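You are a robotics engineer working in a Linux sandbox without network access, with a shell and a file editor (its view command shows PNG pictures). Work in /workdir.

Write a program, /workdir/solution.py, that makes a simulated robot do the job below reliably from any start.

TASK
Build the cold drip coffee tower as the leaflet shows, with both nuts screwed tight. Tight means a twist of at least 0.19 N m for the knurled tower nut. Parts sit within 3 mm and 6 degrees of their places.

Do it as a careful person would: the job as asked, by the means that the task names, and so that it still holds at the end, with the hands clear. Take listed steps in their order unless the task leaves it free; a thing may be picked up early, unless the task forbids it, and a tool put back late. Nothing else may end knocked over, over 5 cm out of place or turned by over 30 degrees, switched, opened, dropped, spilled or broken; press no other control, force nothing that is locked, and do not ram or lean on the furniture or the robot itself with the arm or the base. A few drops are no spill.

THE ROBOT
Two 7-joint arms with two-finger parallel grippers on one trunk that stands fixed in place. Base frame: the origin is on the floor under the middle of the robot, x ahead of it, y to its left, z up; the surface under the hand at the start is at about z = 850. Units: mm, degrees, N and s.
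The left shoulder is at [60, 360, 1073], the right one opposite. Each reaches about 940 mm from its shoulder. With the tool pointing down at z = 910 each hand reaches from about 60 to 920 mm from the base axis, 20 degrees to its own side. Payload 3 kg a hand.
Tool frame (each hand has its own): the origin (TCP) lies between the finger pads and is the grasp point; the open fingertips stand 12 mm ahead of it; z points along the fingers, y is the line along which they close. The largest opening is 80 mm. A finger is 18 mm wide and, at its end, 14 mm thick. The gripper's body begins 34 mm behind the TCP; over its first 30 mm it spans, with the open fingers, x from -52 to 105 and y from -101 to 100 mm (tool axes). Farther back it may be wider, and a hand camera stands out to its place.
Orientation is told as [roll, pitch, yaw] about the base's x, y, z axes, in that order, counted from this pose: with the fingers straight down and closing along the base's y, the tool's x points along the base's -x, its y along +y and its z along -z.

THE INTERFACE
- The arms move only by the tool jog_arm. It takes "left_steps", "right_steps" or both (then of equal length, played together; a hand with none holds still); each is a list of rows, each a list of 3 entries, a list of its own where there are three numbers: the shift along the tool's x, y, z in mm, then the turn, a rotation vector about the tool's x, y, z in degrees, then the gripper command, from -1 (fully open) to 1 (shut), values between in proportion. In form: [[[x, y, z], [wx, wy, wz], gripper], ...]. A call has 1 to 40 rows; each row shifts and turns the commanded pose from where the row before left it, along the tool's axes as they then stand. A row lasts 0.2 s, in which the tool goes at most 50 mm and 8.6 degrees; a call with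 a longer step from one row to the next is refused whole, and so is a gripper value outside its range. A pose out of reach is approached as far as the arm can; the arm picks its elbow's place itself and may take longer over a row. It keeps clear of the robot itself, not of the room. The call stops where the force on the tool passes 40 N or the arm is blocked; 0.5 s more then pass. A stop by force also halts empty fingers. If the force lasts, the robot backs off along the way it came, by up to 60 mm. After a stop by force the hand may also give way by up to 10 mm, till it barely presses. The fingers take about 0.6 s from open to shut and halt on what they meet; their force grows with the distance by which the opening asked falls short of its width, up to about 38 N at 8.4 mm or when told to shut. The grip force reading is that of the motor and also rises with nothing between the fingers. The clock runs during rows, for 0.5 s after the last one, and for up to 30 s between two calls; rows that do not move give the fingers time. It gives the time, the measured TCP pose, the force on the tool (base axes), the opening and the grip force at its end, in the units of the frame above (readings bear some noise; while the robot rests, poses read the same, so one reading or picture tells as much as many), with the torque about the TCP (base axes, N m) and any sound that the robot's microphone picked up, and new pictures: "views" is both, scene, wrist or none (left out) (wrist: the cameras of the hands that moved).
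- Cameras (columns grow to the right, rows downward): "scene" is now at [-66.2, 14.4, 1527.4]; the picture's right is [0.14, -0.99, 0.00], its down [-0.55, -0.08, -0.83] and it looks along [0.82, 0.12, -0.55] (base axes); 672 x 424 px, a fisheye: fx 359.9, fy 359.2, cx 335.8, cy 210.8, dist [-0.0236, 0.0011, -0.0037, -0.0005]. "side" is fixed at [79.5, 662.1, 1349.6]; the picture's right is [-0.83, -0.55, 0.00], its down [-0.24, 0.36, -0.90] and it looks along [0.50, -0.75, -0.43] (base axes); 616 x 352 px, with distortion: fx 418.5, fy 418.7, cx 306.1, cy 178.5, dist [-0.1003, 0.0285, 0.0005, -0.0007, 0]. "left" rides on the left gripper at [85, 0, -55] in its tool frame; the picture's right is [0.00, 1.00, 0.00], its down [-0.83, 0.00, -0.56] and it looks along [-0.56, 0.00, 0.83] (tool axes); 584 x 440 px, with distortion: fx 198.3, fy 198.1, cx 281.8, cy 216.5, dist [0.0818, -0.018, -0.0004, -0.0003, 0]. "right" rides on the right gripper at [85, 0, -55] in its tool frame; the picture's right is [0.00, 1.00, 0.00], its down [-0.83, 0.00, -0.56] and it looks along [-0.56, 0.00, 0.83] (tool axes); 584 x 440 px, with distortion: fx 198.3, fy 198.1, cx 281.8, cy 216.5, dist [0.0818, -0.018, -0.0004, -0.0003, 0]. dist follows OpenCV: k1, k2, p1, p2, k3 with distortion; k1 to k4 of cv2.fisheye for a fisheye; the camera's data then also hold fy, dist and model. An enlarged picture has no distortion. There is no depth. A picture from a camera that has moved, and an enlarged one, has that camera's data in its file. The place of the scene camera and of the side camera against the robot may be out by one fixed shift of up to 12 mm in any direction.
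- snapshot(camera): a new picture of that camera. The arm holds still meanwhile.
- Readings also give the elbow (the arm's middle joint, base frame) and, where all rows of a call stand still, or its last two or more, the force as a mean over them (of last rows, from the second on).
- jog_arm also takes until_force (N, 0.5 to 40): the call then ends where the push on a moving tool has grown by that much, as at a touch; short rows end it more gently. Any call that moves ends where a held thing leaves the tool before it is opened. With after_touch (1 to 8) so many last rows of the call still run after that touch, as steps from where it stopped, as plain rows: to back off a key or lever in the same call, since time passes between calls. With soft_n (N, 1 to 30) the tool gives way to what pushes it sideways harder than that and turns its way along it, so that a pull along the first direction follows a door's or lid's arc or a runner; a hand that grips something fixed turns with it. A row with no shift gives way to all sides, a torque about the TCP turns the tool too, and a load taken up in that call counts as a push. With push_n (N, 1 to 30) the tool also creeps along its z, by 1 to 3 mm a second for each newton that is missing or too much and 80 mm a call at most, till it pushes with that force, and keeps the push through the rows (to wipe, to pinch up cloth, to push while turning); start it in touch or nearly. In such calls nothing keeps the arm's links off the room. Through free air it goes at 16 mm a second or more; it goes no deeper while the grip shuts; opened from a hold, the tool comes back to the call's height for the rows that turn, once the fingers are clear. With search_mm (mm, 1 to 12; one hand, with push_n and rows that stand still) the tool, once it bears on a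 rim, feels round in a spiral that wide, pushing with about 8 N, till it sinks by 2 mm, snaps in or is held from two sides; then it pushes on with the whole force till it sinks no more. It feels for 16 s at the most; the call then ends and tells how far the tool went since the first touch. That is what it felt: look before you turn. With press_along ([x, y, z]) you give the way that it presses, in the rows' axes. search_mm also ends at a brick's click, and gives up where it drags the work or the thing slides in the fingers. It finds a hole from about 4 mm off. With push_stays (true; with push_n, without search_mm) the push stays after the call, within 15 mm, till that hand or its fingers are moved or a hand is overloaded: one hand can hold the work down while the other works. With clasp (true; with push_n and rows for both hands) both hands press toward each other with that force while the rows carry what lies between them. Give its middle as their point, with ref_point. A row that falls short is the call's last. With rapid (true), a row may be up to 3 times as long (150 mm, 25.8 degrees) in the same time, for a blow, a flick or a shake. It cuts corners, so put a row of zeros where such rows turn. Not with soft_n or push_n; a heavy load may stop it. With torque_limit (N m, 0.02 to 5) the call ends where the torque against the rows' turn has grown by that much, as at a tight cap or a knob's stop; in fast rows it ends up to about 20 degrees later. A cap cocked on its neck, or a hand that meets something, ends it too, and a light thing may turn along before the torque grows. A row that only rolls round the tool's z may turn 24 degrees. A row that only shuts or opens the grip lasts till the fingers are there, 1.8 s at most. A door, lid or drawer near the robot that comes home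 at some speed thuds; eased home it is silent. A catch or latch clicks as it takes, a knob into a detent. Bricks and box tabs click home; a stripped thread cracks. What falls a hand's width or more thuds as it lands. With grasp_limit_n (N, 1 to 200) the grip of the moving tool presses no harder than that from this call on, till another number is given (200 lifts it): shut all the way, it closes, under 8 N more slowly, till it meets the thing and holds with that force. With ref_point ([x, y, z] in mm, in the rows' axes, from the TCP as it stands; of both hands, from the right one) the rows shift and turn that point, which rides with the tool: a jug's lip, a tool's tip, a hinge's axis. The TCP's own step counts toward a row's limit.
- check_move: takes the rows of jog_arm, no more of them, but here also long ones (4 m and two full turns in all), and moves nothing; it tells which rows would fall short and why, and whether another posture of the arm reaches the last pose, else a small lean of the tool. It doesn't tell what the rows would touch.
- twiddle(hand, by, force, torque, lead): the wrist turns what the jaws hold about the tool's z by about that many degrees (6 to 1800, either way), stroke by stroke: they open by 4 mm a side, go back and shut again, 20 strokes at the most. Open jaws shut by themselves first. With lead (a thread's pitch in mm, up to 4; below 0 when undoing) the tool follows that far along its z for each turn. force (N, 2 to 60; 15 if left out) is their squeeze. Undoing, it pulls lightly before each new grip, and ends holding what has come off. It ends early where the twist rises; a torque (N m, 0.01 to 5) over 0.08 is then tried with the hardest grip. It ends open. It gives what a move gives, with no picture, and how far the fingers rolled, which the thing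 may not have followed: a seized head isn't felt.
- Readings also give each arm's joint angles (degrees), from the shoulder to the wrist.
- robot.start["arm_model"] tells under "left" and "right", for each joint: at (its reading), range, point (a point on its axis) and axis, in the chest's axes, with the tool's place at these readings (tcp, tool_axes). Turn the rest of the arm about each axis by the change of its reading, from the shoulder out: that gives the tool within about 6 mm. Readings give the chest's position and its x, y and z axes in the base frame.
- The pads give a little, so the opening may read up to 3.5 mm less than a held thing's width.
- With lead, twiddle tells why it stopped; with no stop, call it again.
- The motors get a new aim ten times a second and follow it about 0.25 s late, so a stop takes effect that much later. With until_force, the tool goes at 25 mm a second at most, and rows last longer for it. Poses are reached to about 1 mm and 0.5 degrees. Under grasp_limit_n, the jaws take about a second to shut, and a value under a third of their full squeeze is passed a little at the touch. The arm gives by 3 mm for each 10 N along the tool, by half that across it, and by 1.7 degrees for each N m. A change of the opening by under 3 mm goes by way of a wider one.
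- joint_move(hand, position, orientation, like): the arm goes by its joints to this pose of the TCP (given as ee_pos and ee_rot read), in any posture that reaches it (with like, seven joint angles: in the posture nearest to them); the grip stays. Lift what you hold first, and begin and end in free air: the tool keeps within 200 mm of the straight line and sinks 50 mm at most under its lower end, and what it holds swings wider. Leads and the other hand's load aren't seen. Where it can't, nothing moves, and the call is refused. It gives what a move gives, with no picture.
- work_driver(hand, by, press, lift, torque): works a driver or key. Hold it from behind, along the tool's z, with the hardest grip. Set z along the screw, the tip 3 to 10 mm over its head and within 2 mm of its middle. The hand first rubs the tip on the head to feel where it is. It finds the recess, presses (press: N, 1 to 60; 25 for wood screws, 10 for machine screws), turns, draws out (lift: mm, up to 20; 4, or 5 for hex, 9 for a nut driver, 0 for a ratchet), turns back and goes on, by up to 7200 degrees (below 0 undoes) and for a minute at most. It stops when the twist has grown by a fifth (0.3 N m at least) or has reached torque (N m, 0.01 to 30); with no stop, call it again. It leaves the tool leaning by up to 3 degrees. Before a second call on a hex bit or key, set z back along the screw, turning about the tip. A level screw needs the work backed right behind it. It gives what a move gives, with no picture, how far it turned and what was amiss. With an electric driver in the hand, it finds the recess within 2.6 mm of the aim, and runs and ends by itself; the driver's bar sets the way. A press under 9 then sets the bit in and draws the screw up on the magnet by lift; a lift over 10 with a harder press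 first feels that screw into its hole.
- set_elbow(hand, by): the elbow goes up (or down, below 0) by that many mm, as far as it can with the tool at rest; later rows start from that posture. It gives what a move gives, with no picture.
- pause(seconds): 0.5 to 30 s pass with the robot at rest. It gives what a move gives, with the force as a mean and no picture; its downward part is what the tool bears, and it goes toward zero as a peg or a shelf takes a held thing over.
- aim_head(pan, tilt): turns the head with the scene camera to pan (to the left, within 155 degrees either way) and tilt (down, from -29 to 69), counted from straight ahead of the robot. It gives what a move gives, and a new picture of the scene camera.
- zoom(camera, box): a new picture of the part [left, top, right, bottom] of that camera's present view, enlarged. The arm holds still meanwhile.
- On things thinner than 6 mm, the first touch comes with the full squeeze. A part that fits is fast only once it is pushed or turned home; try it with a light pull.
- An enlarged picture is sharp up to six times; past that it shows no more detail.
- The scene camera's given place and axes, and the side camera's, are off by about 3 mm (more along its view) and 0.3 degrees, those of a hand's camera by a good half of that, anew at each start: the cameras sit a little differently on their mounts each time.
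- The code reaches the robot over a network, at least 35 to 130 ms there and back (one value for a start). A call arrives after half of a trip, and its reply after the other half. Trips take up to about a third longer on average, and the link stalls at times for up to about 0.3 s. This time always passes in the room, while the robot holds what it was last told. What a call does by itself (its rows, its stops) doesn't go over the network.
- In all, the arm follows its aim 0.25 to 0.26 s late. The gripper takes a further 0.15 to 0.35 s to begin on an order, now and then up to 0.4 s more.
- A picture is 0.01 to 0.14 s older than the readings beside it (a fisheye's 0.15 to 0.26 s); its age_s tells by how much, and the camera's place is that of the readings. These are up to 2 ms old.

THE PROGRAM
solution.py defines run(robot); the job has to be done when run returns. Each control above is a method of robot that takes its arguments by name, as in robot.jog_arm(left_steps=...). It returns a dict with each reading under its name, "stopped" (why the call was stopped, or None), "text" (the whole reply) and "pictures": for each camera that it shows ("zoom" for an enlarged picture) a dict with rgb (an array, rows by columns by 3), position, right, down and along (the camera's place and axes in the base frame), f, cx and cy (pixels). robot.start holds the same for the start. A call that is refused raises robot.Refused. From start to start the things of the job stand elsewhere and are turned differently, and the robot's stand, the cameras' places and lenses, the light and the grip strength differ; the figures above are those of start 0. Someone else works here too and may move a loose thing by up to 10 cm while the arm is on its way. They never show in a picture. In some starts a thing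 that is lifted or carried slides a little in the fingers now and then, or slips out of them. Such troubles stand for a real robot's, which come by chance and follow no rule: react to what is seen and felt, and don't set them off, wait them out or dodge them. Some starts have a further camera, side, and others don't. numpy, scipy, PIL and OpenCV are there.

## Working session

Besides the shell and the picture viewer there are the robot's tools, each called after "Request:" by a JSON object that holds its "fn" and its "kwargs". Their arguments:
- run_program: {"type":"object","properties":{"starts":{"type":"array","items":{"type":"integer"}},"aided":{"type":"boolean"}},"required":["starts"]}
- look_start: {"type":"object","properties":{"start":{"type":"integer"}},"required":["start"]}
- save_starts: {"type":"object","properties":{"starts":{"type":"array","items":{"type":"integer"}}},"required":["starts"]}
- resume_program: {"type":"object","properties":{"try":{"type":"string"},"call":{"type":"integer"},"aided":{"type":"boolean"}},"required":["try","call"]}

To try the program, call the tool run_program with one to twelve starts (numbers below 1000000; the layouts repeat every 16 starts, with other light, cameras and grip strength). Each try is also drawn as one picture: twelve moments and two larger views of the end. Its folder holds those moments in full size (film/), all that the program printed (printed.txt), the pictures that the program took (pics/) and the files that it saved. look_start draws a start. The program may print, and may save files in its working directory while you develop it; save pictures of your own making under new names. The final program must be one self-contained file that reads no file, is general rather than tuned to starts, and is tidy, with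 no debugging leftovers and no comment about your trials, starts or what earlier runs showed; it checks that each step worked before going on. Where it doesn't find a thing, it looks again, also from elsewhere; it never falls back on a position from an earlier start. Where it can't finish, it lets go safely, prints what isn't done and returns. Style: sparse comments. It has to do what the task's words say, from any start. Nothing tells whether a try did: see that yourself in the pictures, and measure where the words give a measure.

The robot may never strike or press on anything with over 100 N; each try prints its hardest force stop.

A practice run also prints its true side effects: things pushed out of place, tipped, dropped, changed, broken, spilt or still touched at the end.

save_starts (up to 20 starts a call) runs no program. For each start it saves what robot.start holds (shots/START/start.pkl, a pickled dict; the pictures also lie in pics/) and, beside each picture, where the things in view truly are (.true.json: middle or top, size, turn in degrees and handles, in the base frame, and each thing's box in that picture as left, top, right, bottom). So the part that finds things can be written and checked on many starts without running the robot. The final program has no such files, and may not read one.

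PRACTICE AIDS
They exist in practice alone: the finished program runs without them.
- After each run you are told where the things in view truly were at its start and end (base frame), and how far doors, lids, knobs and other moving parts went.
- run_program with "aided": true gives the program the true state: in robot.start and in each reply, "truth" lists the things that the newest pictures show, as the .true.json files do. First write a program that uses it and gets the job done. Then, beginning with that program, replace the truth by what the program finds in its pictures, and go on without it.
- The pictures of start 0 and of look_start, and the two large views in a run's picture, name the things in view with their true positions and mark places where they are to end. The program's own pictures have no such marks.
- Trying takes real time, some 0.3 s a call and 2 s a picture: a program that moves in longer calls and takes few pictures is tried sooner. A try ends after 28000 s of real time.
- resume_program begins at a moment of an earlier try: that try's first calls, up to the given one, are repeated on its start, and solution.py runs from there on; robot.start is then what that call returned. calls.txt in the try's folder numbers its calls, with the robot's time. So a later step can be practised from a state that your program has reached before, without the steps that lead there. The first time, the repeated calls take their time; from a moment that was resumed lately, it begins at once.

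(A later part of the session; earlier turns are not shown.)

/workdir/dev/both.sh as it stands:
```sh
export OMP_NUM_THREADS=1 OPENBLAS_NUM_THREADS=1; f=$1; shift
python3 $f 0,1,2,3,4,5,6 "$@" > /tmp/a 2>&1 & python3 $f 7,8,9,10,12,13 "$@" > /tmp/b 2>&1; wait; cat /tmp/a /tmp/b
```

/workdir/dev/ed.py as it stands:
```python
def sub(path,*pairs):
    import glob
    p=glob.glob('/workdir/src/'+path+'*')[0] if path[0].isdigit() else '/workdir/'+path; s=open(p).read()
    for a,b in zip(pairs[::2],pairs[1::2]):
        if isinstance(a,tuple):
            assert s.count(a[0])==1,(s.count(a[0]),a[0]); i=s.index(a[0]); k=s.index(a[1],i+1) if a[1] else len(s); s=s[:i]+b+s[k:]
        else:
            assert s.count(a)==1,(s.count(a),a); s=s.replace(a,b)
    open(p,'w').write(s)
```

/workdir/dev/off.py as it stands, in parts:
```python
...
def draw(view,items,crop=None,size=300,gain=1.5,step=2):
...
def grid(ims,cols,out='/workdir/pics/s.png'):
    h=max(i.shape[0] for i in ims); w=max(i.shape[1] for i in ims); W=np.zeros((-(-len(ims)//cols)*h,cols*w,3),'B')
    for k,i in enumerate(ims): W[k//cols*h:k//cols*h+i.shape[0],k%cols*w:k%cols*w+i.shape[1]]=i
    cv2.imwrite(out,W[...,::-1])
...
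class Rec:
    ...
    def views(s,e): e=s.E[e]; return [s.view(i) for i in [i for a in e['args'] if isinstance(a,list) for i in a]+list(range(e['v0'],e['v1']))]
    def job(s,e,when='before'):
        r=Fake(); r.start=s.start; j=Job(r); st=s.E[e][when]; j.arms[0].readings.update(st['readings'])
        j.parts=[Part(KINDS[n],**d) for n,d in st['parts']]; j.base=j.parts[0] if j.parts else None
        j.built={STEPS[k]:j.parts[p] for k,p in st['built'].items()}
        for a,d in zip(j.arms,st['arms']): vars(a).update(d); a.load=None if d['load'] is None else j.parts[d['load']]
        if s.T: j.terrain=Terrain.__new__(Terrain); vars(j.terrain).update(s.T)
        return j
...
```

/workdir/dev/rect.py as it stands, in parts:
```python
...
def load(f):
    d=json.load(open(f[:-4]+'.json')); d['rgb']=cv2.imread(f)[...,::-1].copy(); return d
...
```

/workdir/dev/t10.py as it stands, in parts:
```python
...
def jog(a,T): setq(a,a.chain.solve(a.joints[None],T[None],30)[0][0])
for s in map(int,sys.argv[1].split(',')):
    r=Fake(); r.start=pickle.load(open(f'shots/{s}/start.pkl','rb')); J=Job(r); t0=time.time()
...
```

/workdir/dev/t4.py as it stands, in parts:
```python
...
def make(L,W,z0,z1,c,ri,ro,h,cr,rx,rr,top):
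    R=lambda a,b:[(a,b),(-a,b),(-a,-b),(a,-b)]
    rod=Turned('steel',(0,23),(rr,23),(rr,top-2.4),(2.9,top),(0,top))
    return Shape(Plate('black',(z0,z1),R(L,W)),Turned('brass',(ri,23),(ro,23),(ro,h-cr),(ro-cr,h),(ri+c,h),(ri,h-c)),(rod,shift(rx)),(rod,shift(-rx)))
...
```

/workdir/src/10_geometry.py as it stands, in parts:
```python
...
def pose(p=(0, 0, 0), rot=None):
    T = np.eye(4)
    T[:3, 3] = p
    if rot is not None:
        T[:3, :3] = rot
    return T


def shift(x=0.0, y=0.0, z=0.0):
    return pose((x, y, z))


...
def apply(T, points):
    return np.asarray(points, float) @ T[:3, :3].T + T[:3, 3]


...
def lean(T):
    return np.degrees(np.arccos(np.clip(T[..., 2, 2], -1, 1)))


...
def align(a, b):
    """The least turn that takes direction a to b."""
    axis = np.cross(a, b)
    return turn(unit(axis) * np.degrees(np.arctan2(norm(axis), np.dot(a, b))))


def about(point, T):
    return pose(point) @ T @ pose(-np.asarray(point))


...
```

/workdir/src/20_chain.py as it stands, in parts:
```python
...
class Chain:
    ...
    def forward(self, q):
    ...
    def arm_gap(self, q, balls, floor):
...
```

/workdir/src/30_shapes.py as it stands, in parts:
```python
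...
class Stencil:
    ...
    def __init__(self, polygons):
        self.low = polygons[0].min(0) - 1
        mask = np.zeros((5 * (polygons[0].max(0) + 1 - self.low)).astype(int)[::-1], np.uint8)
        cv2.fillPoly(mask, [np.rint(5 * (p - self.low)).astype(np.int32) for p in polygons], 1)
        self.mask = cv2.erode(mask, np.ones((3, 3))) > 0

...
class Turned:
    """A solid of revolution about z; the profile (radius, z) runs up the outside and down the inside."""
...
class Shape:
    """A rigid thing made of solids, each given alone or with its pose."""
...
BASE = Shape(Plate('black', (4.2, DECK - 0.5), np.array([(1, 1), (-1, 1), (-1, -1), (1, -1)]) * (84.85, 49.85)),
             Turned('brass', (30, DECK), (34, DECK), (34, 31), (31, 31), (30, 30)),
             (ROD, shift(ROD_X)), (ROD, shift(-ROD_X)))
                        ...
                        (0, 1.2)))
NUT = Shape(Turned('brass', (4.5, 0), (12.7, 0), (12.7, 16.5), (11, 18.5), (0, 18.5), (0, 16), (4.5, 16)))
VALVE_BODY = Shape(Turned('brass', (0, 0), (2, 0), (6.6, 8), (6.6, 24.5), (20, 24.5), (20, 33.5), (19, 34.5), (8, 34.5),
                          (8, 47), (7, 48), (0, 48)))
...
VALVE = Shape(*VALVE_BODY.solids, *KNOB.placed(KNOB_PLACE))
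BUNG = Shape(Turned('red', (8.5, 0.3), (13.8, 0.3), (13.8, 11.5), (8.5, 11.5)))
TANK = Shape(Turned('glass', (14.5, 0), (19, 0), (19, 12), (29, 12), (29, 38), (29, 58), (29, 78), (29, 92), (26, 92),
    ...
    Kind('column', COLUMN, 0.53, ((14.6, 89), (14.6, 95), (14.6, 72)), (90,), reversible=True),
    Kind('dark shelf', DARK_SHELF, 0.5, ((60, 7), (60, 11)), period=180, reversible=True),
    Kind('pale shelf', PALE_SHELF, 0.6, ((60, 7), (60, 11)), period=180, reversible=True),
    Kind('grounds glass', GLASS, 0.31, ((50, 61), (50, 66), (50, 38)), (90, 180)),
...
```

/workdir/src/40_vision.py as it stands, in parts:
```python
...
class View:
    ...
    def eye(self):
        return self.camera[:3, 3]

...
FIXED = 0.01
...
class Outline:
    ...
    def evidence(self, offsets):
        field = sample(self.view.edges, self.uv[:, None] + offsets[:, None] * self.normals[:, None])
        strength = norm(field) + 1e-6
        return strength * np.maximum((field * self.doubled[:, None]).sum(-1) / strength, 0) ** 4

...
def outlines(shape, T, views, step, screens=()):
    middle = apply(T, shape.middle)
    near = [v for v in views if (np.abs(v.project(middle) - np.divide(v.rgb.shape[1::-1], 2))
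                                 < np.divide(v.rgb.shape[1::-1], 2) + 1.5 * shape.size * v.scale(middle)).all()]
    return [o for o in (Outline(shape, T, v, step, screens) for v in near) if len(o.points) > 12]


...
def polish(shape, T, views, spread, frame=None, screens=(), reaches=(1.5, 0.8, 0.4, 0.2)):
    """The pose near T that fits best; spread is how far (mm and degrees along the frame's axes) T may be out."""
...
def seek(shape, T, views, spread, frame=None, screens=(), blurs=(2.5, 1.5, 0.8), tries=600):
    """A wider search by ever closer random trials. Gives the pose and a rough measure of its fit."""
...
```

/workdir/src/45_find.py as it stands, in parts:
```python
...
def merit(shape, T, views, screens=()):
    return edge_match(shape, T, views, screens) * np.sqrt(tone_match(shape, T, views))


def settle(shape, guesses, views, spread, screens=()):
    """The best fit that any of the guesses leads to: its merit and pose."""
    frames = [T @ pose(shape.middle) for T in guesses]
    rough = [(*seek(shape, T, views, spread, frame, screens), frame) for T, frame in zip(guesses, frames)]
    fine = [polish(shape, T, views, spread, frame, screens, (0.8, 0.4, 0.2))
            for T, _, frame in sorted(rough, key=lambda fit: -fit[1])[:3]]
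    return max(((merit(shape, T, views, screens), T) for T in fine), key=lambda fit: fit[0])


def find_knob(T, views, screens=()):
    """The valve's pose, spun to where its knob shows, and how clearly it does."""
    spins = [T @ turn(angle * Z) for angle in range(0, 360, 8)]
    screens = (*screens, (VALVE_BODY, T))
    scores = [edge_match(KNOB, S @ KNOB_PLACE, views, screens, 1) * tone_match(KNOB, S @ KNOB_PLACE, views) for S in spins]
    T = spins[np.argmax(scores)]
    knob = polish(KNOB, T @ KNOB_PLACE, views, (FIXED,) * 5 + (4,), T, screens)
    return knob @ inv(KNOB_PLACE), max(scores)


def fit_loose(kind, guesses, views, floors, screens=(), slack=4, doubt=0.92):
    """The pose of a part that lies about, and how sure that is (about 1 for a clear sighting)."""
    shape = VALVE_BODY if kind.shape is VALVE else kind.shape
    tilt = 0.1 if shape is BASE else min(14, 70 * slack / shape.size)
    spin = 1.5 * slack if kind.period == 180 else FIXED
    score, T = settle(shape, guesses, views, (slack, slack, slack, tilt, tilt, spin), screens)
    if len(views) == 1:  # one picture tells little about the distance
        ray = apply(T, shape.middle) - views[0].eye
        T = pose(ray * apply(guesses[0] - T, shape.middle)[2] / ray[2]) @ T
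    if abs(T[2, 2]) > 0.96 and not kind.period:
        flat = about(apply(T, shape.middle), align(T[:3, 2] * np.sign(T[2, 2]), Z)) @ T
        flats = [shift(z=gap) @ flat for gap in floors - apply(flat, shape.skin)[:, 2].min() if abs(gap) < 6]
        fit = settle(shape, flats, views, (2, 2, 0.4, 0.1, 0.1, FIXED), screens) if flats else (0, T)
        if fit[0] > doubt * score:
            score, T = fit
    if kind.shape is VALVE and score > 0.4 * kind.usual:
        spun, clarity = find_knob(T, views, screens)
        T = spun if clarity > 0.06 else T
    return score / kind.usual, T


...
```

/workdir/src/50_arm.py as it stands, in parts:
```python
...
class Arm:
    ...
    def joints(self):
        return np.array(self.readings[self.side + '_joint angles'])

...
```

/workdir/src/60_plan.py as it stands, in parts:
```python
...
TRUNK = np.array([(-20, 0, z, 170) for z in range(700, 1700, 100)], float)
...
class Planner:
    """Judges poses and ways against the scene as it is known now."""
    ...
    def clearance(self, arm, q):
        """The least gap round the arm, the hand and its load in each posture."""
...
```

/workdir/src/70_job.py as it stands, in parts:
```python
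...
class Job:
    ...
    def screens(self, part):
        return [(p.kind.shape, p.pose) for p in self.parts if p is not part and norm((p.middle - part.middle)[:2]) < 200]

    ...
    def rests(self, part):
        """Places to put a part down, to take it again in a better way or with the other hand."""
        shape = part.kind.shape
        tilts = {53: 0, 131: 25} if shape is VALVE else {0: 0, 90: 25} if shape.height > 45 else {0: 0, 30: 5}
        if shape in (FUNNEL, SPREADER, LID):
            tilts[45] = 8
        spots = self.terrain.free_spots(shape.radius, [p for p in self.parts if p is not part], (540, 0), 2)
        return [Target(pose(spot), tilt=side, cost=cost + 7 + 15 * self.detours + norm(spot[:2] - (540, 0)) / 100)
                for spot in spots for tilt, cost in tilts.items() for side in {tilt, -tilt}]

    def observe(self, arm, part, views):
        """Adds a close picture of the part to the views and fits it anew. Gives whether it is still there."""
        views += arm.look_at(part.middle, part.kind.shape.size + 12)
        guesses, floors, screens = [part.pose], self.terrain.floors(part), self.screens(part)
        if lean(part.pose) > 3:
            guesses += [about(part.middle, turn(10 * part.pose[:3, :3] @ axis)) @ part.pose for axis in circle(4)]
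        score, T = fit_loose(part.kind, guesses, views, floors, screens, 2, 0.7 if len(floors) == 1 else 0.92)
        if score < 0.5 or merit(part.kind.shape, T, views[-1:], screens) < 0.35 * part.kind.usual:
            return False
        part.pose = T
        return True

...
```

View /workdir/shots/2/pics/000_scene.png

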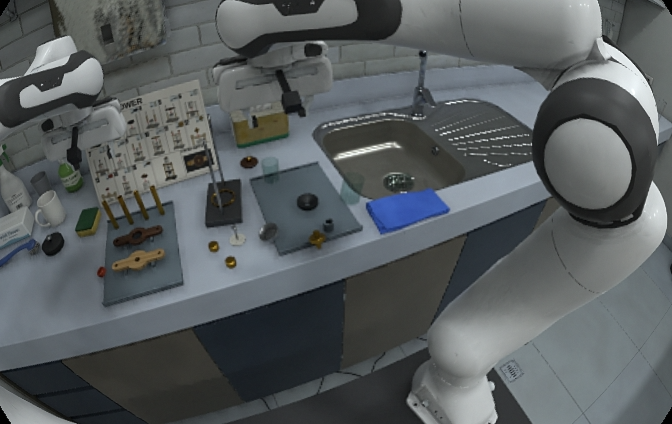

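```bash
cd /workdir; for r in 010 012 016 017; do echo $r; grep -B3 "< observe" runs/${r}_start0/log.txt | grep -v -E "view|^--" | sed -E 's/ +/ /g; s/\[ /[/g; s/ \]/]/g; s/,//g' | paste - - - | awk '{$1="";$2="";print}' | sed -E "s/> observe//; s/[0-9]+ [0-9.]+ fit [a-z ]+//; s/[0-9]+ [0-9.]+ < observe [0-9.]+s//; s/\('part' [0-9]+//; s/r\[[^]]*\] \[[^]]*\]//; s/yaw [-0-9.]+//g" | cut -c1-130; done; cat dev/ep.py
```

```text
010
   E8 right  'carafe') [] 0.97  True d[1.5 0.64 0.57]  lean 0.0  TRUE-EST [-0.3 -0.9 -1.5] tilt 0 
   E9 right  'carafe') [47] 0.96  True d[-0.11 0.3 -0.66]  lean 0.0  TRUE-EST [-0.2 -1.2 -0.8] tilt 0 
   E21 left  'funnel') [] 1.22  True d[1.05 1.55 1.66]  lean 7.7  TRUE-EST [-0.7 -1.9 -3.3] tilt 0 
   E22 left  'funnel') [56] 1.28  True d[0.85 -0.36 -1.65]  lean 0.0  TRUE-EST [-0.6 -1. -1.7] tilt 0 
012
   E3 right  'funnel') [] 1.11  True d[1.45 0.08 -0.76]  lean 0.1  TRUE-EST [-0.1 0.1 -0.9] tilt 0 
   E4 right  'funnel') [0] 1.04  True d[-0.01 0.01 0.17]  lean 0.1  TRUE-EST [-0.1 0.1 -1.1] tilt 0 
   E10 left  'funnel') [] 1.00  True d[0.52 0.6 0.69]  lean 0.1  TRUE-EST [0.3 -0.2 -1.8] tilt 0 
   E11 left  'funnel') [3] 1.02  True d[-0.05 -0.17 -0.19]  lean 0.0  TRUE-EST [0.3 -0. -1.6] tilt 0 
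   E23 right  'column') [] 1.16  True d[1.01 -0.27 -1.13]  lean 0.2  TRUE-EST [-0.5 0.5 -0.5] tilt 0 
   E24 right  'column') [11] 1.16  True d[0.07 -0.17 0.16]  lean 0.0  TRUE-EST [-0.5 0.9 -0.6] tilt 0 
   E36 right  'column') [] 1.10  True d[1.1 -0.51 -0.72]  lean 0.0  TRUE-EST [-0.5 0.9 -0.9] tilt 0 
   E37 right  'column') [20] 1.12  True d[0.03 0.02 -0.14]  lean 0.0  TRUE-EST [-0.5 0.9 -0.7] tilt 0 
   E51 left  'dark shelf') [] 1.07  True d[0.75 0.64 -0.47]  lean 0.2  TRUE-EST [-0.1 0. -0.4] tilt 0 
   E52 left  'dark shelf') [32] 1.06  True d[0.04 -0.08 0.26]  lean 0.4  TRUE-EST [-0.2 0.1 -0.6] tilt 0 
016
   E3 left  'dark shelf') [] 1.08  True d[0.91 0.84 -0.71]  lean 0.2  TRUE-EST [-0.3 -0.2 -0.1] tilt 0 
   E4 left  'dark shelf') [0] 1.07  True d[0.01 -0.21 0.34]  lean 0.3  TRUE-EST [-0.3 0. -0.5] tilt 0 
   E16 right  'grounds glass') [] 0.97  True d[0.79 -0.22 -0.09]  lean 0.0  TRUE-EST [-0.3 0.4 -0.8] tilt 0 
   E17 right  'grounds glass') [8] 0.96  True d[0.2 0.18 -0.31]  lean 0.0  TRUE-EST [-0.5 0.3 -0.5] tilt 0 
   E29 right  'filter') [] 0.91  True d[0.83 -0.39 0.84]  lean 0.1  TRUE-EST [-0.3 0.1 -2.2] tilt 0 
   E30 right  'filter') [17] 0.90  True d[-0.02 0.01 -0.76]  lean 0.1  TRUE-EST [-0.3 0.1 -1.5] tilt 0 
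   E42 right  'spreader') [] 0.90  True d[0.85 0.45 -0.49]  lean 0.0  TRUE-EST [1. -0.6 -1.7] tilt 0 
   E43 right  'spreader') [26] 0.86  True d[1.33 0.27 -1.21]  lean 0.1  TRUE-EST [-0.3 -0.8 -0.5] tilt 0 
   E55 left  'column') [] 0.93  True d[0.56 0.47 -0.55]  lean 0.0  TRUE-EST [0.1 -0.1 -1.5] tilt 0 
   E56 left  'column') [34] 1.00  True d[0.02 0.04 -0.05]  lean 0.0  TRUE-EST [0.1 -0.2 -1.5] tilt 0 
   E68 left  'column') [] 0.96  True d[1.41 0.05 -0.42]  lean 0.0  TRUE-EST [-0.7 0.3 -1.6] tilt 0 
   E69 left  'column') [43] 1.02  True d[-0.38 -0.22 -0.47]  lean 0.0  TRUE-EST [-0.3 0.5 -1.2] tilt 0 
   E81 left  'pale shelf') [] 1.07  True d[1.18 0.6 -0.74]  lean 0.1  TRUE-EST [-0.1 -0. -0.8] tilt 0 
   E82 left  'pale shelf') [52] 1.04  True d[-0.11 -0.18 -0.05]  lean 0.2  TRUE-EST [0. 0.1 -0.8] tilt 0 
   E94 left  'nut') [] 1.18  True d[1.34 0.43 -0.32]  lean 0.0 
   E95 left  'nut') [60] 1.19  True d[-0.09 0.02 -0.49]  lean 0.0 
   E108 left  'nut') [] 0.81  True d[1.23 4.26 7.53]  lean 0.0 
   E112 left  'nut') [] 0.85  True d[-0.12 0.17 -0.04]  lean 0.0 
   E113 left  'nut') [69] 0.51  True d[-0.51 -0.49 1.93]  lean 28.4 
   E117 right  'nut') [] 1.09  True d[0.58 -2.07 -0.22]  lean 0.0 
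   E121 left  'nut') [] 0.72  True d[-1.08 3.27 2.74]  lean 17.2 
   E125 left  'nut') [] 0.76  True d[-0.93 2.31 4.95]  lean 49.9 
   E129 left  'nut') [] 0.80  True d[1.21 2.35 -0.01]  lean 55.3 
   E130 left  'nut') [74] 0.53  True d[0.47 -7.03 -4.61]  lean 72.1 
   E134 left  'nut') [] 0.24  False d[0. 0. 0.]  lean 72.1 
   E139 left  'nut') [] 0.54  True d[-0.43 -4.74 4.78]  lean 47.0 
017
   E4 left  'nut') [] 1.08  True d[0.97 1.4 1.06]  lean 0.0 
   E5 left  'nut') [0] 0.41  False d[0. 0. 0.]  lean 0.0 
   E11 left  'nut') [] 0.34  False d[0. 0. 0.]  lean 0.0 
   E17 left  'nut') [] 0.37  False d[0. 0. 0.]  lean 0.0 
   E23 left  'nut') [] 1.08  True d[0.38 0.53 0.98]  lean 0.0 
   E24 left  'nut') [13] 0.36  False d[0. 0. 0.]  lean 0.0 
   E30 left  'nut') [] 1.08  True d[0.39 0.94 1.37]  lean 0.1 
   E31 left  'nut') [18] 0.37  False d[0. 0. 0.]  lean 0.1 
   E37 left  'nut') [] 1.06  True d[0.49 0.82 1.02]  lean 0.1 
   E38 left  'nut') [23] 0.36  False d[0. 0. 0.]  lean 0.1 
   E44 left  'nut') [] 0.41  False d[0. 0. 0.]  lean 0.0 
   E50 left  'nut') [] 1.05  True d[1.14 1.69 0.95]  lean 0.0 
   E51 left  'nut') [32] 1.04  True d[-0.29 0.16 0.72]  lean 0.0 
   E65 right  'valve') [] 1.33  True d[-0.18 -0.82 -0.01]  lean 0.3  TRUE-EST [-0.4 7.9 0.6] tilt 0 
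   E66 right  'valve') [40] 1.33  True d[-0.44 0.47 0.69]  lean 0.4  TRUE-EST [-0.1 7.5 -0.1] tilt 0 
   E79 right  'bung') [] 0.66  True d[-0.12 -0.13 0.4]  lean 21.5  TRUE-EST [-0.8 -0.4 -1.3] tilt 0 
   E84 right  'bung') [] 0.66  True d[-2.27 0.39 0.66]  lean 35.4  TRUE-EST [0.2 -0.9 -1.3] tilt 0 
   E89 right  'bung') [] 1.16  True d[3.15 -0.3 -1.17]  lean 0.0  TRUE-EST [0.2 0.5 -1.2] tilt 0 
   E94 right  'bung') [] 1.08  True d[-0.14 0.11 -0.15]  lean 0.0  TRUE-EST [0.3 0.4 -1.1] tilt 0 
   E95 right  'bung') [52] 1.06  True d[0.08 0.07 -0.27]  lean 0.0  TRUE-EST [0.2 0.3 -0.8] tilt 0 
   E108 right  'tank') [] 1.04  True d[0.48 -0.21 0.12]  lean 0.0  TRUE-EST [0.1 0.5 -1.1] tilt 0 
   E109 right  'tank') [60] 1.03  True d[0.08 0.08 -0.36]  lean 0.0  TRUE-EST [0. 0.4 -0.7] tilt 0 
   E122 right  'lid') [] 1.27  True d[-0.81 -0.55 0.22]  lean 16.1  TRUE-EST [0.6 1.1 1.6] tilt 17 
   E123 right  'lid') [69] 1.21  True d[0.2 0.58 1.94]  lean 16.4  TRUE-EST [0.4 0.6 -0.3] tilt 17 
# ep.py RUN E1,E2,.. [size] [raw]: the views of these episodes with the fitted outlines
exec(open('/workdir/dev/off.py').read())
R=Rec(sys.argv[1] if '_' in sys.argv[1] else sys.argv[1]+'_*'); ims=[]; size=int(sys.argv[3]) if len(sys.argv)>3 else 300
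for e in map(int,sys.argv[2].split(',')):
    j=R.job(e,'after'); E=R.E[e]; V=R.views(e); items=[]
    for a in E['args']:
        if isinstance(a,tuple) and a[0]=='part' and E['name']!='search_near': p=j.parts[a[1]]; items=[(p.kind.shape,p.pose)]
    if E['name']=='observe': V=V[-1:]
    if E['name']=='refit_tower': items=[(j.tower,j.base.pose)]
    if E['name']=='search_near': items=[(p.kind.shape,p.pose) for p in j.parts]
    for v in V:
        if E['name']=='refit_hold': a=j.arms[E['args'][0]=='right']; items=[(a.load.kind.shape,v.tool@a.hold)]
        im=draw(v,[] if 'raw' in sys.argv else items,size=size,gain=1.3,step=1.5); cv2.putText(im,f'E{e} v{v.id}',(2,12),0,.4,(255,255,0)); ims.append(im)
grid(ims,min(len(ims),1500//size))
```

```bash
cd /workdir; python3 dev/ep.py 017 79,95,51 420 raw; cp pics/s.png /tmp/a.png; python3 dev/ep.py 017 79,95,51 420; python3 -c "
import cv2,numpy as np
cv2.imwrite('pics/s.png',np.vstack([cv2.imread('/tmp/a.png'),cv2.imread('pics/s.png')]))"
```

```text
(no output)
```

View /workdir/pics/s.png

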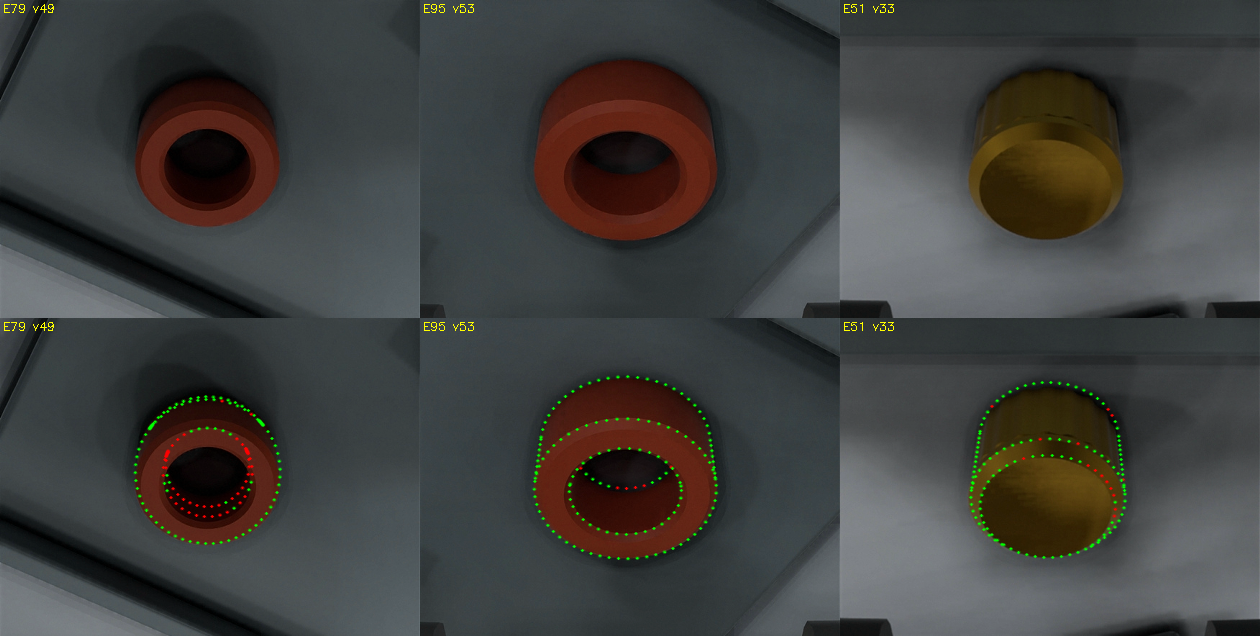

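```bash
cd /workdir; grep -o '"name": "tank bung"[^}]*' shots/0/pics/000_scene.true.json | head -3; python3 -c "
import json
for t in json.load(open('shots/0/pics/000_scene.true.json')): print(t['name'],t.get('size'),t['foot_top_z'])"
cat > dev/prof.py <<'E'
exec(open('/workdir/dev/off.py').read())
from scipy.optimize import minimize
def fitprof(make,x0,groups):
    x=np.array(x0,float)
    def sc(x):
        sh=make(*x); return np.mean([np.concatenate([o.evidence(np.linspace(-1.5,1.5,7))@np.array([.3,.6,.9,1,.9,.6,.3])/4.6 for o in outlines(sh,g['T'],g['V'],1.)]).mean() for g in groups])
    for it,d in enumerate((.4,.3,.2,.1,.1)):
        for g in groups: g['T']=polish(make(*x),g['T'],g['V'],(1,1,.3,.1,.1,FIXED),reaches=(.6,.3,.15))
        for i in range(len(x)):
            x=max((x+k*d*np.eye(len(x))[i] for k in (0,-1,1,-2,2)),key=sc)
        print(x,round(sc(x),3),[round(g['T'][2,3],1) for g in groups])
    return x
def grp(R,e):
    j=R.job(e,'after'); p=j.parts[R.E[e]['args'][1][1]]; return dict(T=p.pose,V=R.views(e))
if __name__=='__main__':
    R=Rec('017_*'); R2=Rec('016_*')
    B=lambda ro,ri,h,co,ci:Shape(Turned('red',(ri+ci,0),(ro,0),(ro,h-co),(ro-co,h),(ri+ci,h),(ri,h-ci),(ri,ci)))
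    G=[grp(R,95),grp(R,89)]; x=fitprof(B,(13.8,8.5,12,1,1),G); ims=[draw(v,[(B(*x),g['T'])],size=400,step=1.5) for g in G for v in g['V']]
    N=lambda r,h,c,cz:Shape(Turned('brass',(4.5,0),(r,0),(r,h-cz),(r-c,h),(0,h),(0,16),(4.5,16)))
    G=[grp(R,51),grp(R2,95)]; x=fitprof(N,(12.5,18.3,1.8,2),G); ims+=[draw(v,[(N(*x),g['T'])],size=400,step=1.5) for g in G for v in g['V']][1:]
    print(R.job(51).base.pose[2,3]); grid(ims,3)
E
python3 dev/prof.py
```

```text
"name": "tank bung", "centre": [465.0, 235.0, 864.0], "size": [28.0, 27.0, 12.0], "yaw": 109.0, "tilt": 0, "foot_top_z": [858.0, 870.0], "box": [269, 307, 282, 319]
[13.8  8.5 12.   1.   1. ] 0.445 [np.float64(859.1), np.float64(859.4)]
[13.8  8.2 12.   1.   1. ] 0.453 [np.float64(859.2), np.float64(859.4)]
[13.8  8.4 12.   1.2  1. ] 0.489 [np.float64(859.5), np.float64(859.8)]
[13.9  8.3 12.   1.2  1. ] 0.531 [np.float64(859.6), np.float64(860.0)]
[13.9  8.3 12.   1.2  1. ] 0.536 [np.float64(859.4), np.float64(859.9)]
[12.5 18.3  1.8  2. ] 0.294 [np.float64(853.1), np.float64(852.2)]
[12.8 18.3  2.1  2.3] 0.319 [np.float64(853.5), np.float64(852.6)]
[12.8 18.3  1.9  2.3] 0.352 [np.float64(853.6), np.float64(852.3)]
[12.8 18.3  1.9  2.3] 0.366 [np.float64(853.6), np.float64(851.9)]
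[12.8 18.3  1.9  2.3] 0.368 [np.float64(853.6), np.float64(851.7)]
850.8488511845986Traceback (most recent call last):
  File "<string>", line 3, in <module>
    for t in json.load(open('shots/0/pics/000_scene.true.json')): print(t['name'],t.get('size'),t['foot_top_z'])
                                                                        ~^^^^^^^^
TypeError: string indices must be integers, not 'str'
```

```bash
cd /workdir; python3 - <<'E'
exec(open('dev/ed.py').read())
sub('30',"(8.5, 0.3), (13.8, 0.3), (13.8, 11.5), (8.5, 11.5)))","(8.3, 0.3), (13.9, 0.3), (13.9, 10.9), (12.8, 12), (9.3, 12), (8.3, 11)))",
"(12.7, 0), (12.7, 16.5), (11, 18.5), (0, 18.5)","(12.7, 0), (12.9, 16.4), (11, 18.6), (0, 18.6)")
sub('45',('def settle(','def find_knob'),'''def settle(shape, guesses, views, spread, screens=(), trusted=1):
    """The best fit that the guesses lead to, the first few also without a wide search: its merit and pose."""
    frames = [T @ pose(shape.middle) for T in guesses]
    rough = [(*seek(shape, T, views, spread, frame, screens), frame) for T, frame in zip(guesses, frames)]
    fine = [polish(shape, T, views, spread, frame, screens, (0.8, 0.4, 0.2))
            for T, _, frame in sorted(rough, key=lambda fit: -fit[1])[:3]]
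    fine += [polish(shape, T, views, spread, frame, screens) for T, frame in zip(guesses[:trusted], frames)]
    return max(((merit(shape, T, views, screens), T) for T in fine), key=lambda fit: fit[0])


''',('def fit_loose(','    if kind.shape is VALVE and score'),'''def fit_loose(kind, guesses, views, floors, screens=(), slack=4):
    """The pose of a part that lies about, and how sure that is (about 1 for a clear sighting)."""
    shape = VALVE_BODY if kind.shape is VALVE else kind.shape
    tilt = 0.1 if shape is BASE else min(14, 70 * slack / shape.size)
    spin = 1.5 * slack if kind.period == 180 else FIXED
    close = slack < 3
    score, T = settle(shape, guesses, views, (slack, slack, slack, tilt, tilt, spin), screens, close)
    if len(views) == 1:  # one picture tells little about the distance
        ray = apply(T, shape.middle) - views[0].eye
        T = pose(ray * apply(guesses[0] - T, shape.middle)[2] / ray[2]) @ T
    flats = [about(apply(S, shape.middle), align(S[:3, 2] * np.sign(S[2, 2]), Z)) @ S
             for S in (*guesses[:close], T) if abs(S[2, 2]) > 0.96 and not kind.period]
    flats = [shift(z=gap) @ S for S in flats for gap in floors - apply(S, shape.skin)[:, 2].min() if abs(gap) < 6]
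    if flats:
        fit = settle(shape, flats, views, (2, 2, 0.4, 0.1, 0.1, FIXED), screens, len(flats))
        if fit[0] > (0.7 if len(floors) == 1 else 0.92) * score:
            score, T = fit
''')
sub('70',"screens, 2, 0.7 if len(floors) == 1 else 0.92)","screens, 2)")
E
cat > dev/reobs.py <<'E'
# replays observe episodes: reobs.py RUN [names]
exec(open('/workdir/dev/off.py').read())
cv2.setNumThreads(1)
for run in sys.argv[1].split(','):
  R=Rec(run if '_' in run else run+'_*')
  for i,e in enumerate(R.E):
    if e['name']=='observe' and (len(sys.argv)<3 or e['args'][1][2] in sys.argv[2:] or str(i) in sys.argv[2:]):
        j=R.job(i); V=R.views(i); a=j.arms[e['args'][0]=='right']; p=j.parts[e['args'][1][1]]; a.look_at=lambda *k:V[-1:]; P=p.pose; t=time.time()
        r=j.observe(a,p,V[:-1]); print(run,i,p.kind.name,len(V),r,f'{merit(p.kind.shape,p.pose,V,j.screens(p))/p.kind.usual:.2f}',(p.pose-P)[:3,3].round(1),f'lean {lean(P):.0f}->{lean(p.pose):.0f} {time.time()-t:.1f}s')
E
python3 dev/reobs.py 017 nut bung; python3 dev/reobs.py 016 108 112 113
```

```text
017 4 nut 1 True 1.05 [1.  1.1 0.6] lean 0->0 0.2s
017 5 nut 2 True 1.07 [-0.  -0.4 -0.3] lean 0->0 0.4s
017 11 nut 1 True 1.04 [0.2 0.6 0.6] lean 0->0 0.2s
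017 17 nut 1 True 1.06 [0.2 0.8 0.4] lean 0->0 0.2s
017 23 nut 1 True 1.04 [0.4 0.2 0.6] lean 0->0 0.2s
017 24 nut 2 True 1.08 [ 0.1 -0.4 -0.8] lean 0->0 0.5s
017 30 nut 1 True 1.06 [0.4 0.6 0.8] lean 0->0 0.2s
017 31 nut 2 True 1.08 [-0.1 -0.5 -0.9] lean 0->0 0.5s
017 37 nut 1 True 1.05 [0.5 0.5 0.5] lean 0->0 0.2s
017 38 nut 2 True 1.07 [-0.1 -0.4 -0.8] lean 0->0 0.4s
017 44 nut 1 True 1.06 [0.4 0.2 0.6] lean 0->0 0.2s
017 50 nut 1 True 1.05 [1.1 1.4 0.5] lean 0->0 0.2s
017 51 nut 2 True 0.99 [-0.3 -0.2  0.2] lean 0->0 0.4s
017 79 bung 1 True 1.03 [1.  0.6 0. ] lean 0->0 0.2s
017 84 bung 1 True 0.54 [-0.6 -0.1  0.3] lean 22->27 0.1s
017 89 bung 1 True 1.01 [ 3.3 -0.2 -1. ] lean 35->0 0.2s
017 94 bung 1 True 1.01 [0.  0.2 0.1] lean 0->0 0.2s
017 95 bung 2 True 1.00 [0.2 0.1 0.1] lean 0->0 0.3s
016 108 nut 1 True 1.08 [0.9 0.6 0.7] lean 0->0 0.3s
016 112 nut 1 True 0.77 [-0.2  0.8  0. ] lean 0->1 0.1s
016 113 nut 2 True 1.11 [-0.3 -3.8 -7.1] lean 0->0 0.3s
```

```bash
cd /workdir; python3 - <<'E'
exec(open('dev/ed.py').read())
sub('70',"{53: 0, 131: 25}","{53: 0, 66: 4, 131: 25}","cost + 7 + 15 * self.detours","cost + 25 + 15 * self.detours")
sub('30',"DARK_SHELF, 0.5, ((60, 7), (60, 11))","DARK_SHELF, 0.5, ((60, 7), (60, 11), (60, 13))","PALE_SHELF, 0.6, ((60, 7), (60, 11))","PALE_SHELF, 0.6, ((60, 7), (60, 11), (60, 13))")
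E
time bash dev/both.sh dev/t10.py
```

```text
0 28s car:r45/45 fun:r45/45#6 col:r60/60#6 col:r60/60 dar:l1/0 gro:r0/0 fil:r0/0f21 spr:r15/15 col:l0/0 col:l0/0 pal:l1/0 nut:l0/0 nut:l0/0 val:r2/0 bun:r0/0 tan:r0/0 lid:r13/0
1 30s car:l45/45 fun:l0/0 col:l60/60 col:l60/60 dar:l1/0 gro:r0/0 fil:r15/15f25 spr:r0/0 col:l15/15 col:l0/0 pal:l1/0 nut:l0/0 nut:r0/0 val:l3/0 bun:l0/0 tan:r0/0 lid:r16/0
2 38s car:r65/75 fun:r0/0 col:l60/60 col:l60/60 dar:l1/0REST0 dar:l0/0REST0 dar:l0/0REST0 gro:r0/0 fil:r0/0f21#6 spr:r8/15 col:l15/15 col:l30/30 pal:l15/15 nut:l0/0 nut:r0/0REST0 nut:r0/0REST0 nut:r0/0REST0 val:r17/15 bun:l11/15 tan:l15/15 lid:r30/30
3 33s car:l45/45 fun:r45/45 col:r60/60#8 col:r60/60 dar:l1/0 gro:r0/0 fil:r0/0f21 spr:r8/15 col:l0/0 col:l15/15 pal:l0/0 nut:r0/0 nut:l0/0REST0 nut:r0/0 val:r27/0 bun:l0/0 tan:r15/15 lid:r0/0
4 22s car:r75/75#6 fun:FAIL( for the right arm) col:l60/60 col:l60/60 dar:l0/0 gro:l0/0 fil:l0/0f21 spr:r15/15 col:l0/0 col:l15/15 pal:l1/0 nut:l0/0 nut:l0/0 val:FAIL(y for the left arm) bun:l0/0 tan:r0/0 lid:r0/0
5 29s car:r0/0 fun:r45/45 col:r60/60 col:r60/60 dar:l0/0 gro:r0/0 fil:r0/0f21 spr:l15/15 col:l0/0 col:l15/15 pal:r3/0 nut:r0/0#7 nut:r0/0#10 val:r37/15 bun:r0/0 tan:r15/15 lid:FAIL(y for the left arm)
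6 28s car:l45/45 fun:r0/0 col:l60/60 col:l60/60 dar:l1/0 gro:r0/0 fil:r15/15f25 spr:r3/15 col:l15/15 col:l0/0 pal:l1/0 nut:r0/0#6 nut:l0/0 val:l21/30 bun:r0/0 tan:r15/15 lid:r0/0
7 32s car:r45/45 fun:r0/0 col:l60/60 col:r60/60#7 dar:l1/0 gro:l0/0 fil:l0/0f21 spr:l0/0 col:l0/0 col:l15/15 pal:l1/0 nut:r0/0 nut:l19/15REST30 nut:l18/15REST0 nut:l0/0 val:r1/0 bun:l15/15 tan:r0/0 lid:r45/45
8 34s car:r45/45 fun:r0/0 col:l60/60 col:l75/75#6 dar:l1/0 gro:r45/45 fil:l15/15f25 spr:r0/0 col:l0/0 col:l15/15 pal:l1/0 nut:l0/0 nut:l18/0 val:l42/24REST66 val:r36/30 bun:l0/0 tan:r0/0 lid:r0/0
9 34s car:r45/45 fun:r0/0 col:l60/60 col:r60/60#7 dar:l1/0 gro:r79/75#7 fil:l0/0f21 spr:r15/15#6 col:l0/0 col:l15/15 pal:l1/0 nut:l0/0 nut:l35/0 val:r24/15 bun:l30/30 tan:r30/30 lid:r0/0
10 29s car:l45/45#7 fun:r45/45 col:l60/60 col:l75/75#6 dar:l1/0 gro:r45/45 fil:r0/0f21 spr:l0/0 col:l0/0 col:l15/15 pal:l1/0 nut:l0/0 nut:l15/15REST0 nut:l0/0 val:l39/15 bun:l0/0 tan:r0/0 lid:r15/15
12 23s car:l0/0 fun:r0/0 col:r60/60 col:r60/60 dar:l1/0 gro:r15/15 fil:r0/0f21 spr:r0/0 col:l0/0 col:l0/0 pal:l0/0 nut:r0/0 nut:l0/0 val:l6/60#7 bun:r15/15 tan:r0/0 lid:r0/0
13 25s car:l0/0#7 fun:l0/0 col:l60/60#6 col:l60/60 dar:l1/0 gro:r0/0 fil:l0/0f21 spr:r0/0 col:l0/0 col:l0/0 pal:l1/0 nut:l0/0 nut:l0/0 val:l1/0 bun:l0/0#6 tan:r4/0 lid:l15/30
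real	3m28.494s
user	6m21.523s
sys	0m0.565s
```

```bash
cd /workdir; python3 - <<'E'
s=open('dev/t10.py').read()
s=s.replace("for s in map(int","""_route=Planner.route
def route(pl,arm,goal):
    try: return _route(pl,arm,goal)
    except Blocked:
        q=np.array([arm.joints,goal]); T=arm.chain.forward(q)[0]; print(arm.side,q.round(),T[:,:3,3].round(),180-lean(T).round(),pl.clearance(arm,q),arm.load and arm.load.kind.name, [(a.side,a.joints.round()) for a in pl.arms]); raise
Planner.route=route
for s in map(int""")
open('dev/t10.py','w').write(s)
E
export OMP_NUM_THREADS=1 OPENBLAS_NUM_THREADS=1; python3 dev/t10.py 4 & python3 dev/t10.py 5; wait
```

```text
right [[  14.  -14.   27.  130. -102.   29.  -60.]
 [ -47.   30.   96.  141.  -40.   51.  -71.]] [[ 511.   19. 1198.]
 [ 356.   -7.  948.]] [75.  0.] [58.37 56.22] None [('left', array([-22., -39.,   0., 123.,   0.,  97., -22.])), ('right', array([  14.,  -14.,   27.,  130., -102.,   29.,  -60.]))]
left [[ 41.   9.   0.  94.   0.  77.   5.]
 [  6.  12.  50. 122. -13.  49.   4.]] [[ 523.  -41. 1161.]
 [ 388.  -98.  984.]] [0. 2.] [36.2  29.31] None [('left', array([41.,  9.,  0., 94.,  0., 77.,  5.])), ('right', array([-22., -39.,   0., 123.,  -0.,  97., -22.]))]
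4 22s car:r75/75#6 fun:FAIL( for the right arm) col:l60/60 col:l60/60 dar:l0/0 gro:l0/0 fil:l0/0f21 spr:r15/15 col:l0/0 col:l15/15 pal:l1/0 nut:l0/0 nut:l0/0 val:FAIL(y for the left arm) bun:l0/0 tan:r0/0 lid:r0/0
left [[-22. -39.  -0. 123.   0.  97. -22.]
 [ 27.  62.  58.  77. -53.  39.  -0.]] [[ 360.  480. 1290.]
 [ 363. -397.  956.]] [ 0. 30.] [29.22 50.84] None [('left', array([-22., -39.,  -0., 123.,   0.,  97., -22.])), ('right', array([-22., -39.,   0., 123.,   0.,  97., -22.]))]
5 26s car:r0/0 fun:r45/45 col:r60/60 col:r60/60 dar:l0/0 gro:r0/0 fil:r0/0f21 spr:l15/15 col:l0/0 col:l15/15 pal:r3/0 nut:r0/0#7 nut:r0/0#10 val:r37/15 bun:r0/0 tan:r15/15 lid:FAIL(y for the left arm)
```

```bash
cd /workdir; python3 - <<'E'
s=open('dev/t10.py').read()
s=s.replace("[(a.side,a.joints.round()) for a in pl.arms]); raise","""); import sys; L=sys.exc_info()[2].tb_next.tb_frame.f_locals; n=L['nodes']
        for i,x in enumerate(n): print(i,x.round(),arm.chain.forward(x[None])[0][0,:3,3].round(),pl.clearance(arm,x[None]).round(),arm.chain.arm_gap(x[None],TRUNK,0).round(),{b:round(v) for (a,b),v in L['lacks'].items() if a==i and b<3})
        raise""")
open('dev/t10.py','w').write(s)
E
export OMP_NUM_THREADS=1 OPENBLAS_NUM_THREADS=1; python3 dev/t10.py 4 | sed -E 's/ +/ /g; s/np.int32//g'
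```

```text
right [[ 14. -14. 27. 130. -102. 29. -60.]
 [ -47. 30. 96. 141. -40. 51. -71.]] [[ 511. 19. 1198.]
 [ 356. -7. 948.]] [75. 0.] [58.37 56.22] None
0 [ 14. -14. 27. 130. -102. 29. -60.] [ 511. 19. 1198.] [58.] [58.] {(1): 38, (2): 5}
1 [-47. 30. 96. 141. -40. 51. -71.] [356. -7. 948.] [56.] [99.] {0: 38, (2): 39}
2 [-22. -39. 0. 123. -0. 97. -22.] [ 360. -480. 1290.] [30.] [30.] {0: 5, (1): 39}
3 [ 14. -16. 26. 129. -97. 27. -66.] [ 511. 19. 1228.] [58.] [58.] {(1): 39, 0: 0, (2): 5}
4 [ -1. -16. 42. 131. -62. 30. -87.] [ 510. 8. 1168.] [32.] [32.] {0: 3, (1): 39, (2): 5}
5 [ -2. -21. 46. 129. -23. 45. -110.] [ 473. -9. 1168.] [-16.] [-16.] {(1): 51, 0: 51, (2): 51}
6 [-63. 31. 125. 121. -44. 80. -82.] [ 414. -13. 1168.] [64.] [64.] {(1): 9, 0: 39, (2): 39}
7 [-63. 35. 127. 122. -27. 81. -77.] [ 356. -7. 1168.] [63.] [63.] {0: 39, (1): 0, (2): 39}
8 [ 14. -18. 26. 127. -91. 26. -73.] [ 511. 19. 1258.] [57.] [57.] {0: 0, (1): 39, (2): 5}
9 [ 4. -19. 37. 125. -46. 35. -104.] [ 510. 8. 1258.] [17.] [17.] {(1): 39, 0: 18, (2): 18}
10 [ 1. -22. 41. 118. -19. 56. -117.] [ 473. -9. 1258.] [-23.] [-23.] {(1): 58, 0: 58, (2): 58}
11 [-63. 28. 130. 109. -40. 91. -87.] [ 414. -13. 1258.] [44.] [44.] {(1): 14, 0: 32, (2): 29}
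12 [-62. 32. 130. 108. -24. 93. -79.] [ 356. -7. 1258.] [49.] [49.] {0: 39, (1): 4, (2): 39}
13 [ 16. -36. 22. 143. -84. 20. -77.] [ 442. -39. 1258.] [10.] [51.] {0: 25, (1): 32, (2): 25}
14 [ 16. -35. 25. 140. -40. 34. -109.] [ 441. -49. 1258.] [5.] [5.] {(1): 39, 0: 30, (2): 30}
15 [ 14. -37. 29. 132. -14. 57. -121.] [ 404. -68. 1258.] [-38.] [-38.] {(1): 73, 0: 73, (2): 73}
16 [-74. 41. 145. 122. -41. 96. -82.] [ 349. -76. 1258.] [13.] [13.] {0: 39, (1): 22, (2): 39}
17 [-73. 45. 144. 121. -25. 97. -74.] [ 298. -76. 1258.] [33.] [33.] {(1): 2, 0: 39, (2): 36}
18 [ 26. -55. 13. 153. -61. 23. -103.] [ 373. -97. 1308.] [-22.] [45.] {0: 57, (1): 57, (2): 57}
19 [ 29. -51. 16. 145. -35. 45. -118.] [ 371. -106. 1308.] [-19.] [-19.] {0: 54, (1): 56, (2): 54}
20 [ 22. -51. 21. 135. -13. 69. -126.] [ 336. -126. 1308.] [-60.] [-60.] {(1): 95, 0: 95, (2): 95}
21 [-80. 50. 158. 123. -36. 108. -82.] [ 285. -139. 1308.] [5.] [5.] {0: 39, (1): 30, (2): 30}
22 [-80. 53. 156. 122. -20. 108. -71.] [ 240. -145. 1308.] [41.] [41.] {(1): 0, 0: 39, (2): 20}
left [[ 41. 9. 0. 94. 0. 77. 5.]
 [ 6. 12. 50. 122. -13. 49. 4.]] [[ 523. -41. 1161.]
 [ 388. -98. 984.]] [0. 2.] [36.2 29.31] None
0 [41. 9. 0. 94. 0. 77. 5.] [ 523. -41. 1161.] [36.] [42.] {(1): 39, (2): 6}
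1 [ 6. 12. 50. 122. -13. 49. 4.] [388. -98. 984.] [29.] [46.] {0: 39, (2): 39}
2 [-22. -39. 0. 123. 0. 97. -22.] [ 360. 480. 1290.] [29.] [29.] {0: 6, (1): 39}
3 [41. 9. 0. 89. 0. 82. 5.] [ 523. -41. 1191.] [42.] [42.] {(1): 39, 0: 0}
4 [32. 9. 13. 92. -3. 79. 5.] [ 502. -59. 1171.] [44.] [44.] {0: 0, (1): 39, (2): 6}
5 [23. 8. 25. 95. -5. 79. 3.] [ 472. -75. 1171.] [47.] [47.] {(1): 39, 0: 0}
6 [12. 5. 40. 99. -5. 77. -0.] [ 433. -88. 1171.] [42.] [42.] {(1): 34, 0: 0}
7 [ -7. -2. 61. 105. 0. 74. -7.] [ 388. -98. 1171.] [2.] [2.] {0: 33, (1): 33}
8 [41. 12. 0. 75. 0. 93. 5.] [ 523. -41. 1261.] [41.] [41.] {0: 0, (1): 39}
9 [33. 12. 13. 76. -4. 94. 5.] [ 502. -59. 1261.] [43.] [43.] {(1): 39, 0: 0}
10 [24. 10. 27. 79. -6. 93. 3.] [ 472. -75. 1261.] [46.] [46.] {(1): 39, 0: 0}
11 [10. 7. 44. 84. -7. 91. 1.] [ 433. -88. 1261.] [48.] [48.] {(1): 30, 0: 0}
12 [-11. 1. 66. 90. -2. 88. -5.] [ 388. -98. 1261.] [11.] [11.] {0: 24, (1): 24, (2): 24}
13 [41. -6. 0. 98. 0. 88. 5.] [ 455. 18. 1261.] [63.] [63.] {0: 0, (1): 39}
14 [30. -7. 13. 98. 0. 89. 2.] [ 437. 3. 1261.] [46.] [46.] {(1): 39, 0: 0}
15 [ 17. -9. 27. 100. 3. 89. -3.] [ 410. -9. 1261.] [20.] [20.] {(1): 38, 0: 15}
16 [ 4. -16. 40. 103. 8. 88. -11.] [ 375. -19. 1261.] [-18.] [-18.] {0: 53, (1): 53}
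17 [ -7. -27. 48. 108. 19. 89. -22.] [ 335. -25. 1261.] [-68.] [-68.] {(1): 103, 0: 103}
18 [ 41. -20. 0. 104. 0. 95. 5.] [ 387. 76. 1311.] [48.] [48.] {0: 0, (1): 39}
19 [ 29. -21. 11. 104. 3. 96. -1.] [ 371. 65. 1311.] [22.] [22.] {0: 13, (1): 38}
20 [ 17. -24. 22. 106. 7. 97. -8.] [ 348. 56. 1311.] [-9.] [-9.] {(1): 44, 0: 44}
21 [ 5. -31. 31. 108. 14. 98. -19.] [ 318. 50. 1311.] [-48.] [-48.] {0: 83, (1): 83}
22 [ 2. -38. 33. 112. 20. 100. -27.] [ 283. 48. 1311.] [-76.] [-76.] {(1): 111, 0: 111}
4 23s car:r75/75#6 fun:FAIL( for the right arm) col:l60/60 col:l60/60 dar:l0/0 gro:l0/0 fil:l0/0f21 spr:r15/15 col:l0/0 col:l15/15 pal:l1/0 nut:l0/0 nut:l0/0 val:FAIL(y for the left arm) bun:l0/0 tan:r0/0 lid:r0/0
```

```bash
cd /workdir; ls runs/017_start0 runs/017_start0/film | head -40
```

```text
runs/017_start0:
calls.txt
episodes.pkl
film
film.png
log.txt
pics
printed.txt
solution.py
start.pkl
views0000.pkl

runs/017_start0/film:
00_360s.png
01_402s.png
02_446s.png
03_496s.png
04_551s.png
05_612s.png
06_790s.png
07_881s.png
08_980s.png
09_1146s.png
10_1271s.png
11_1350s.png
```

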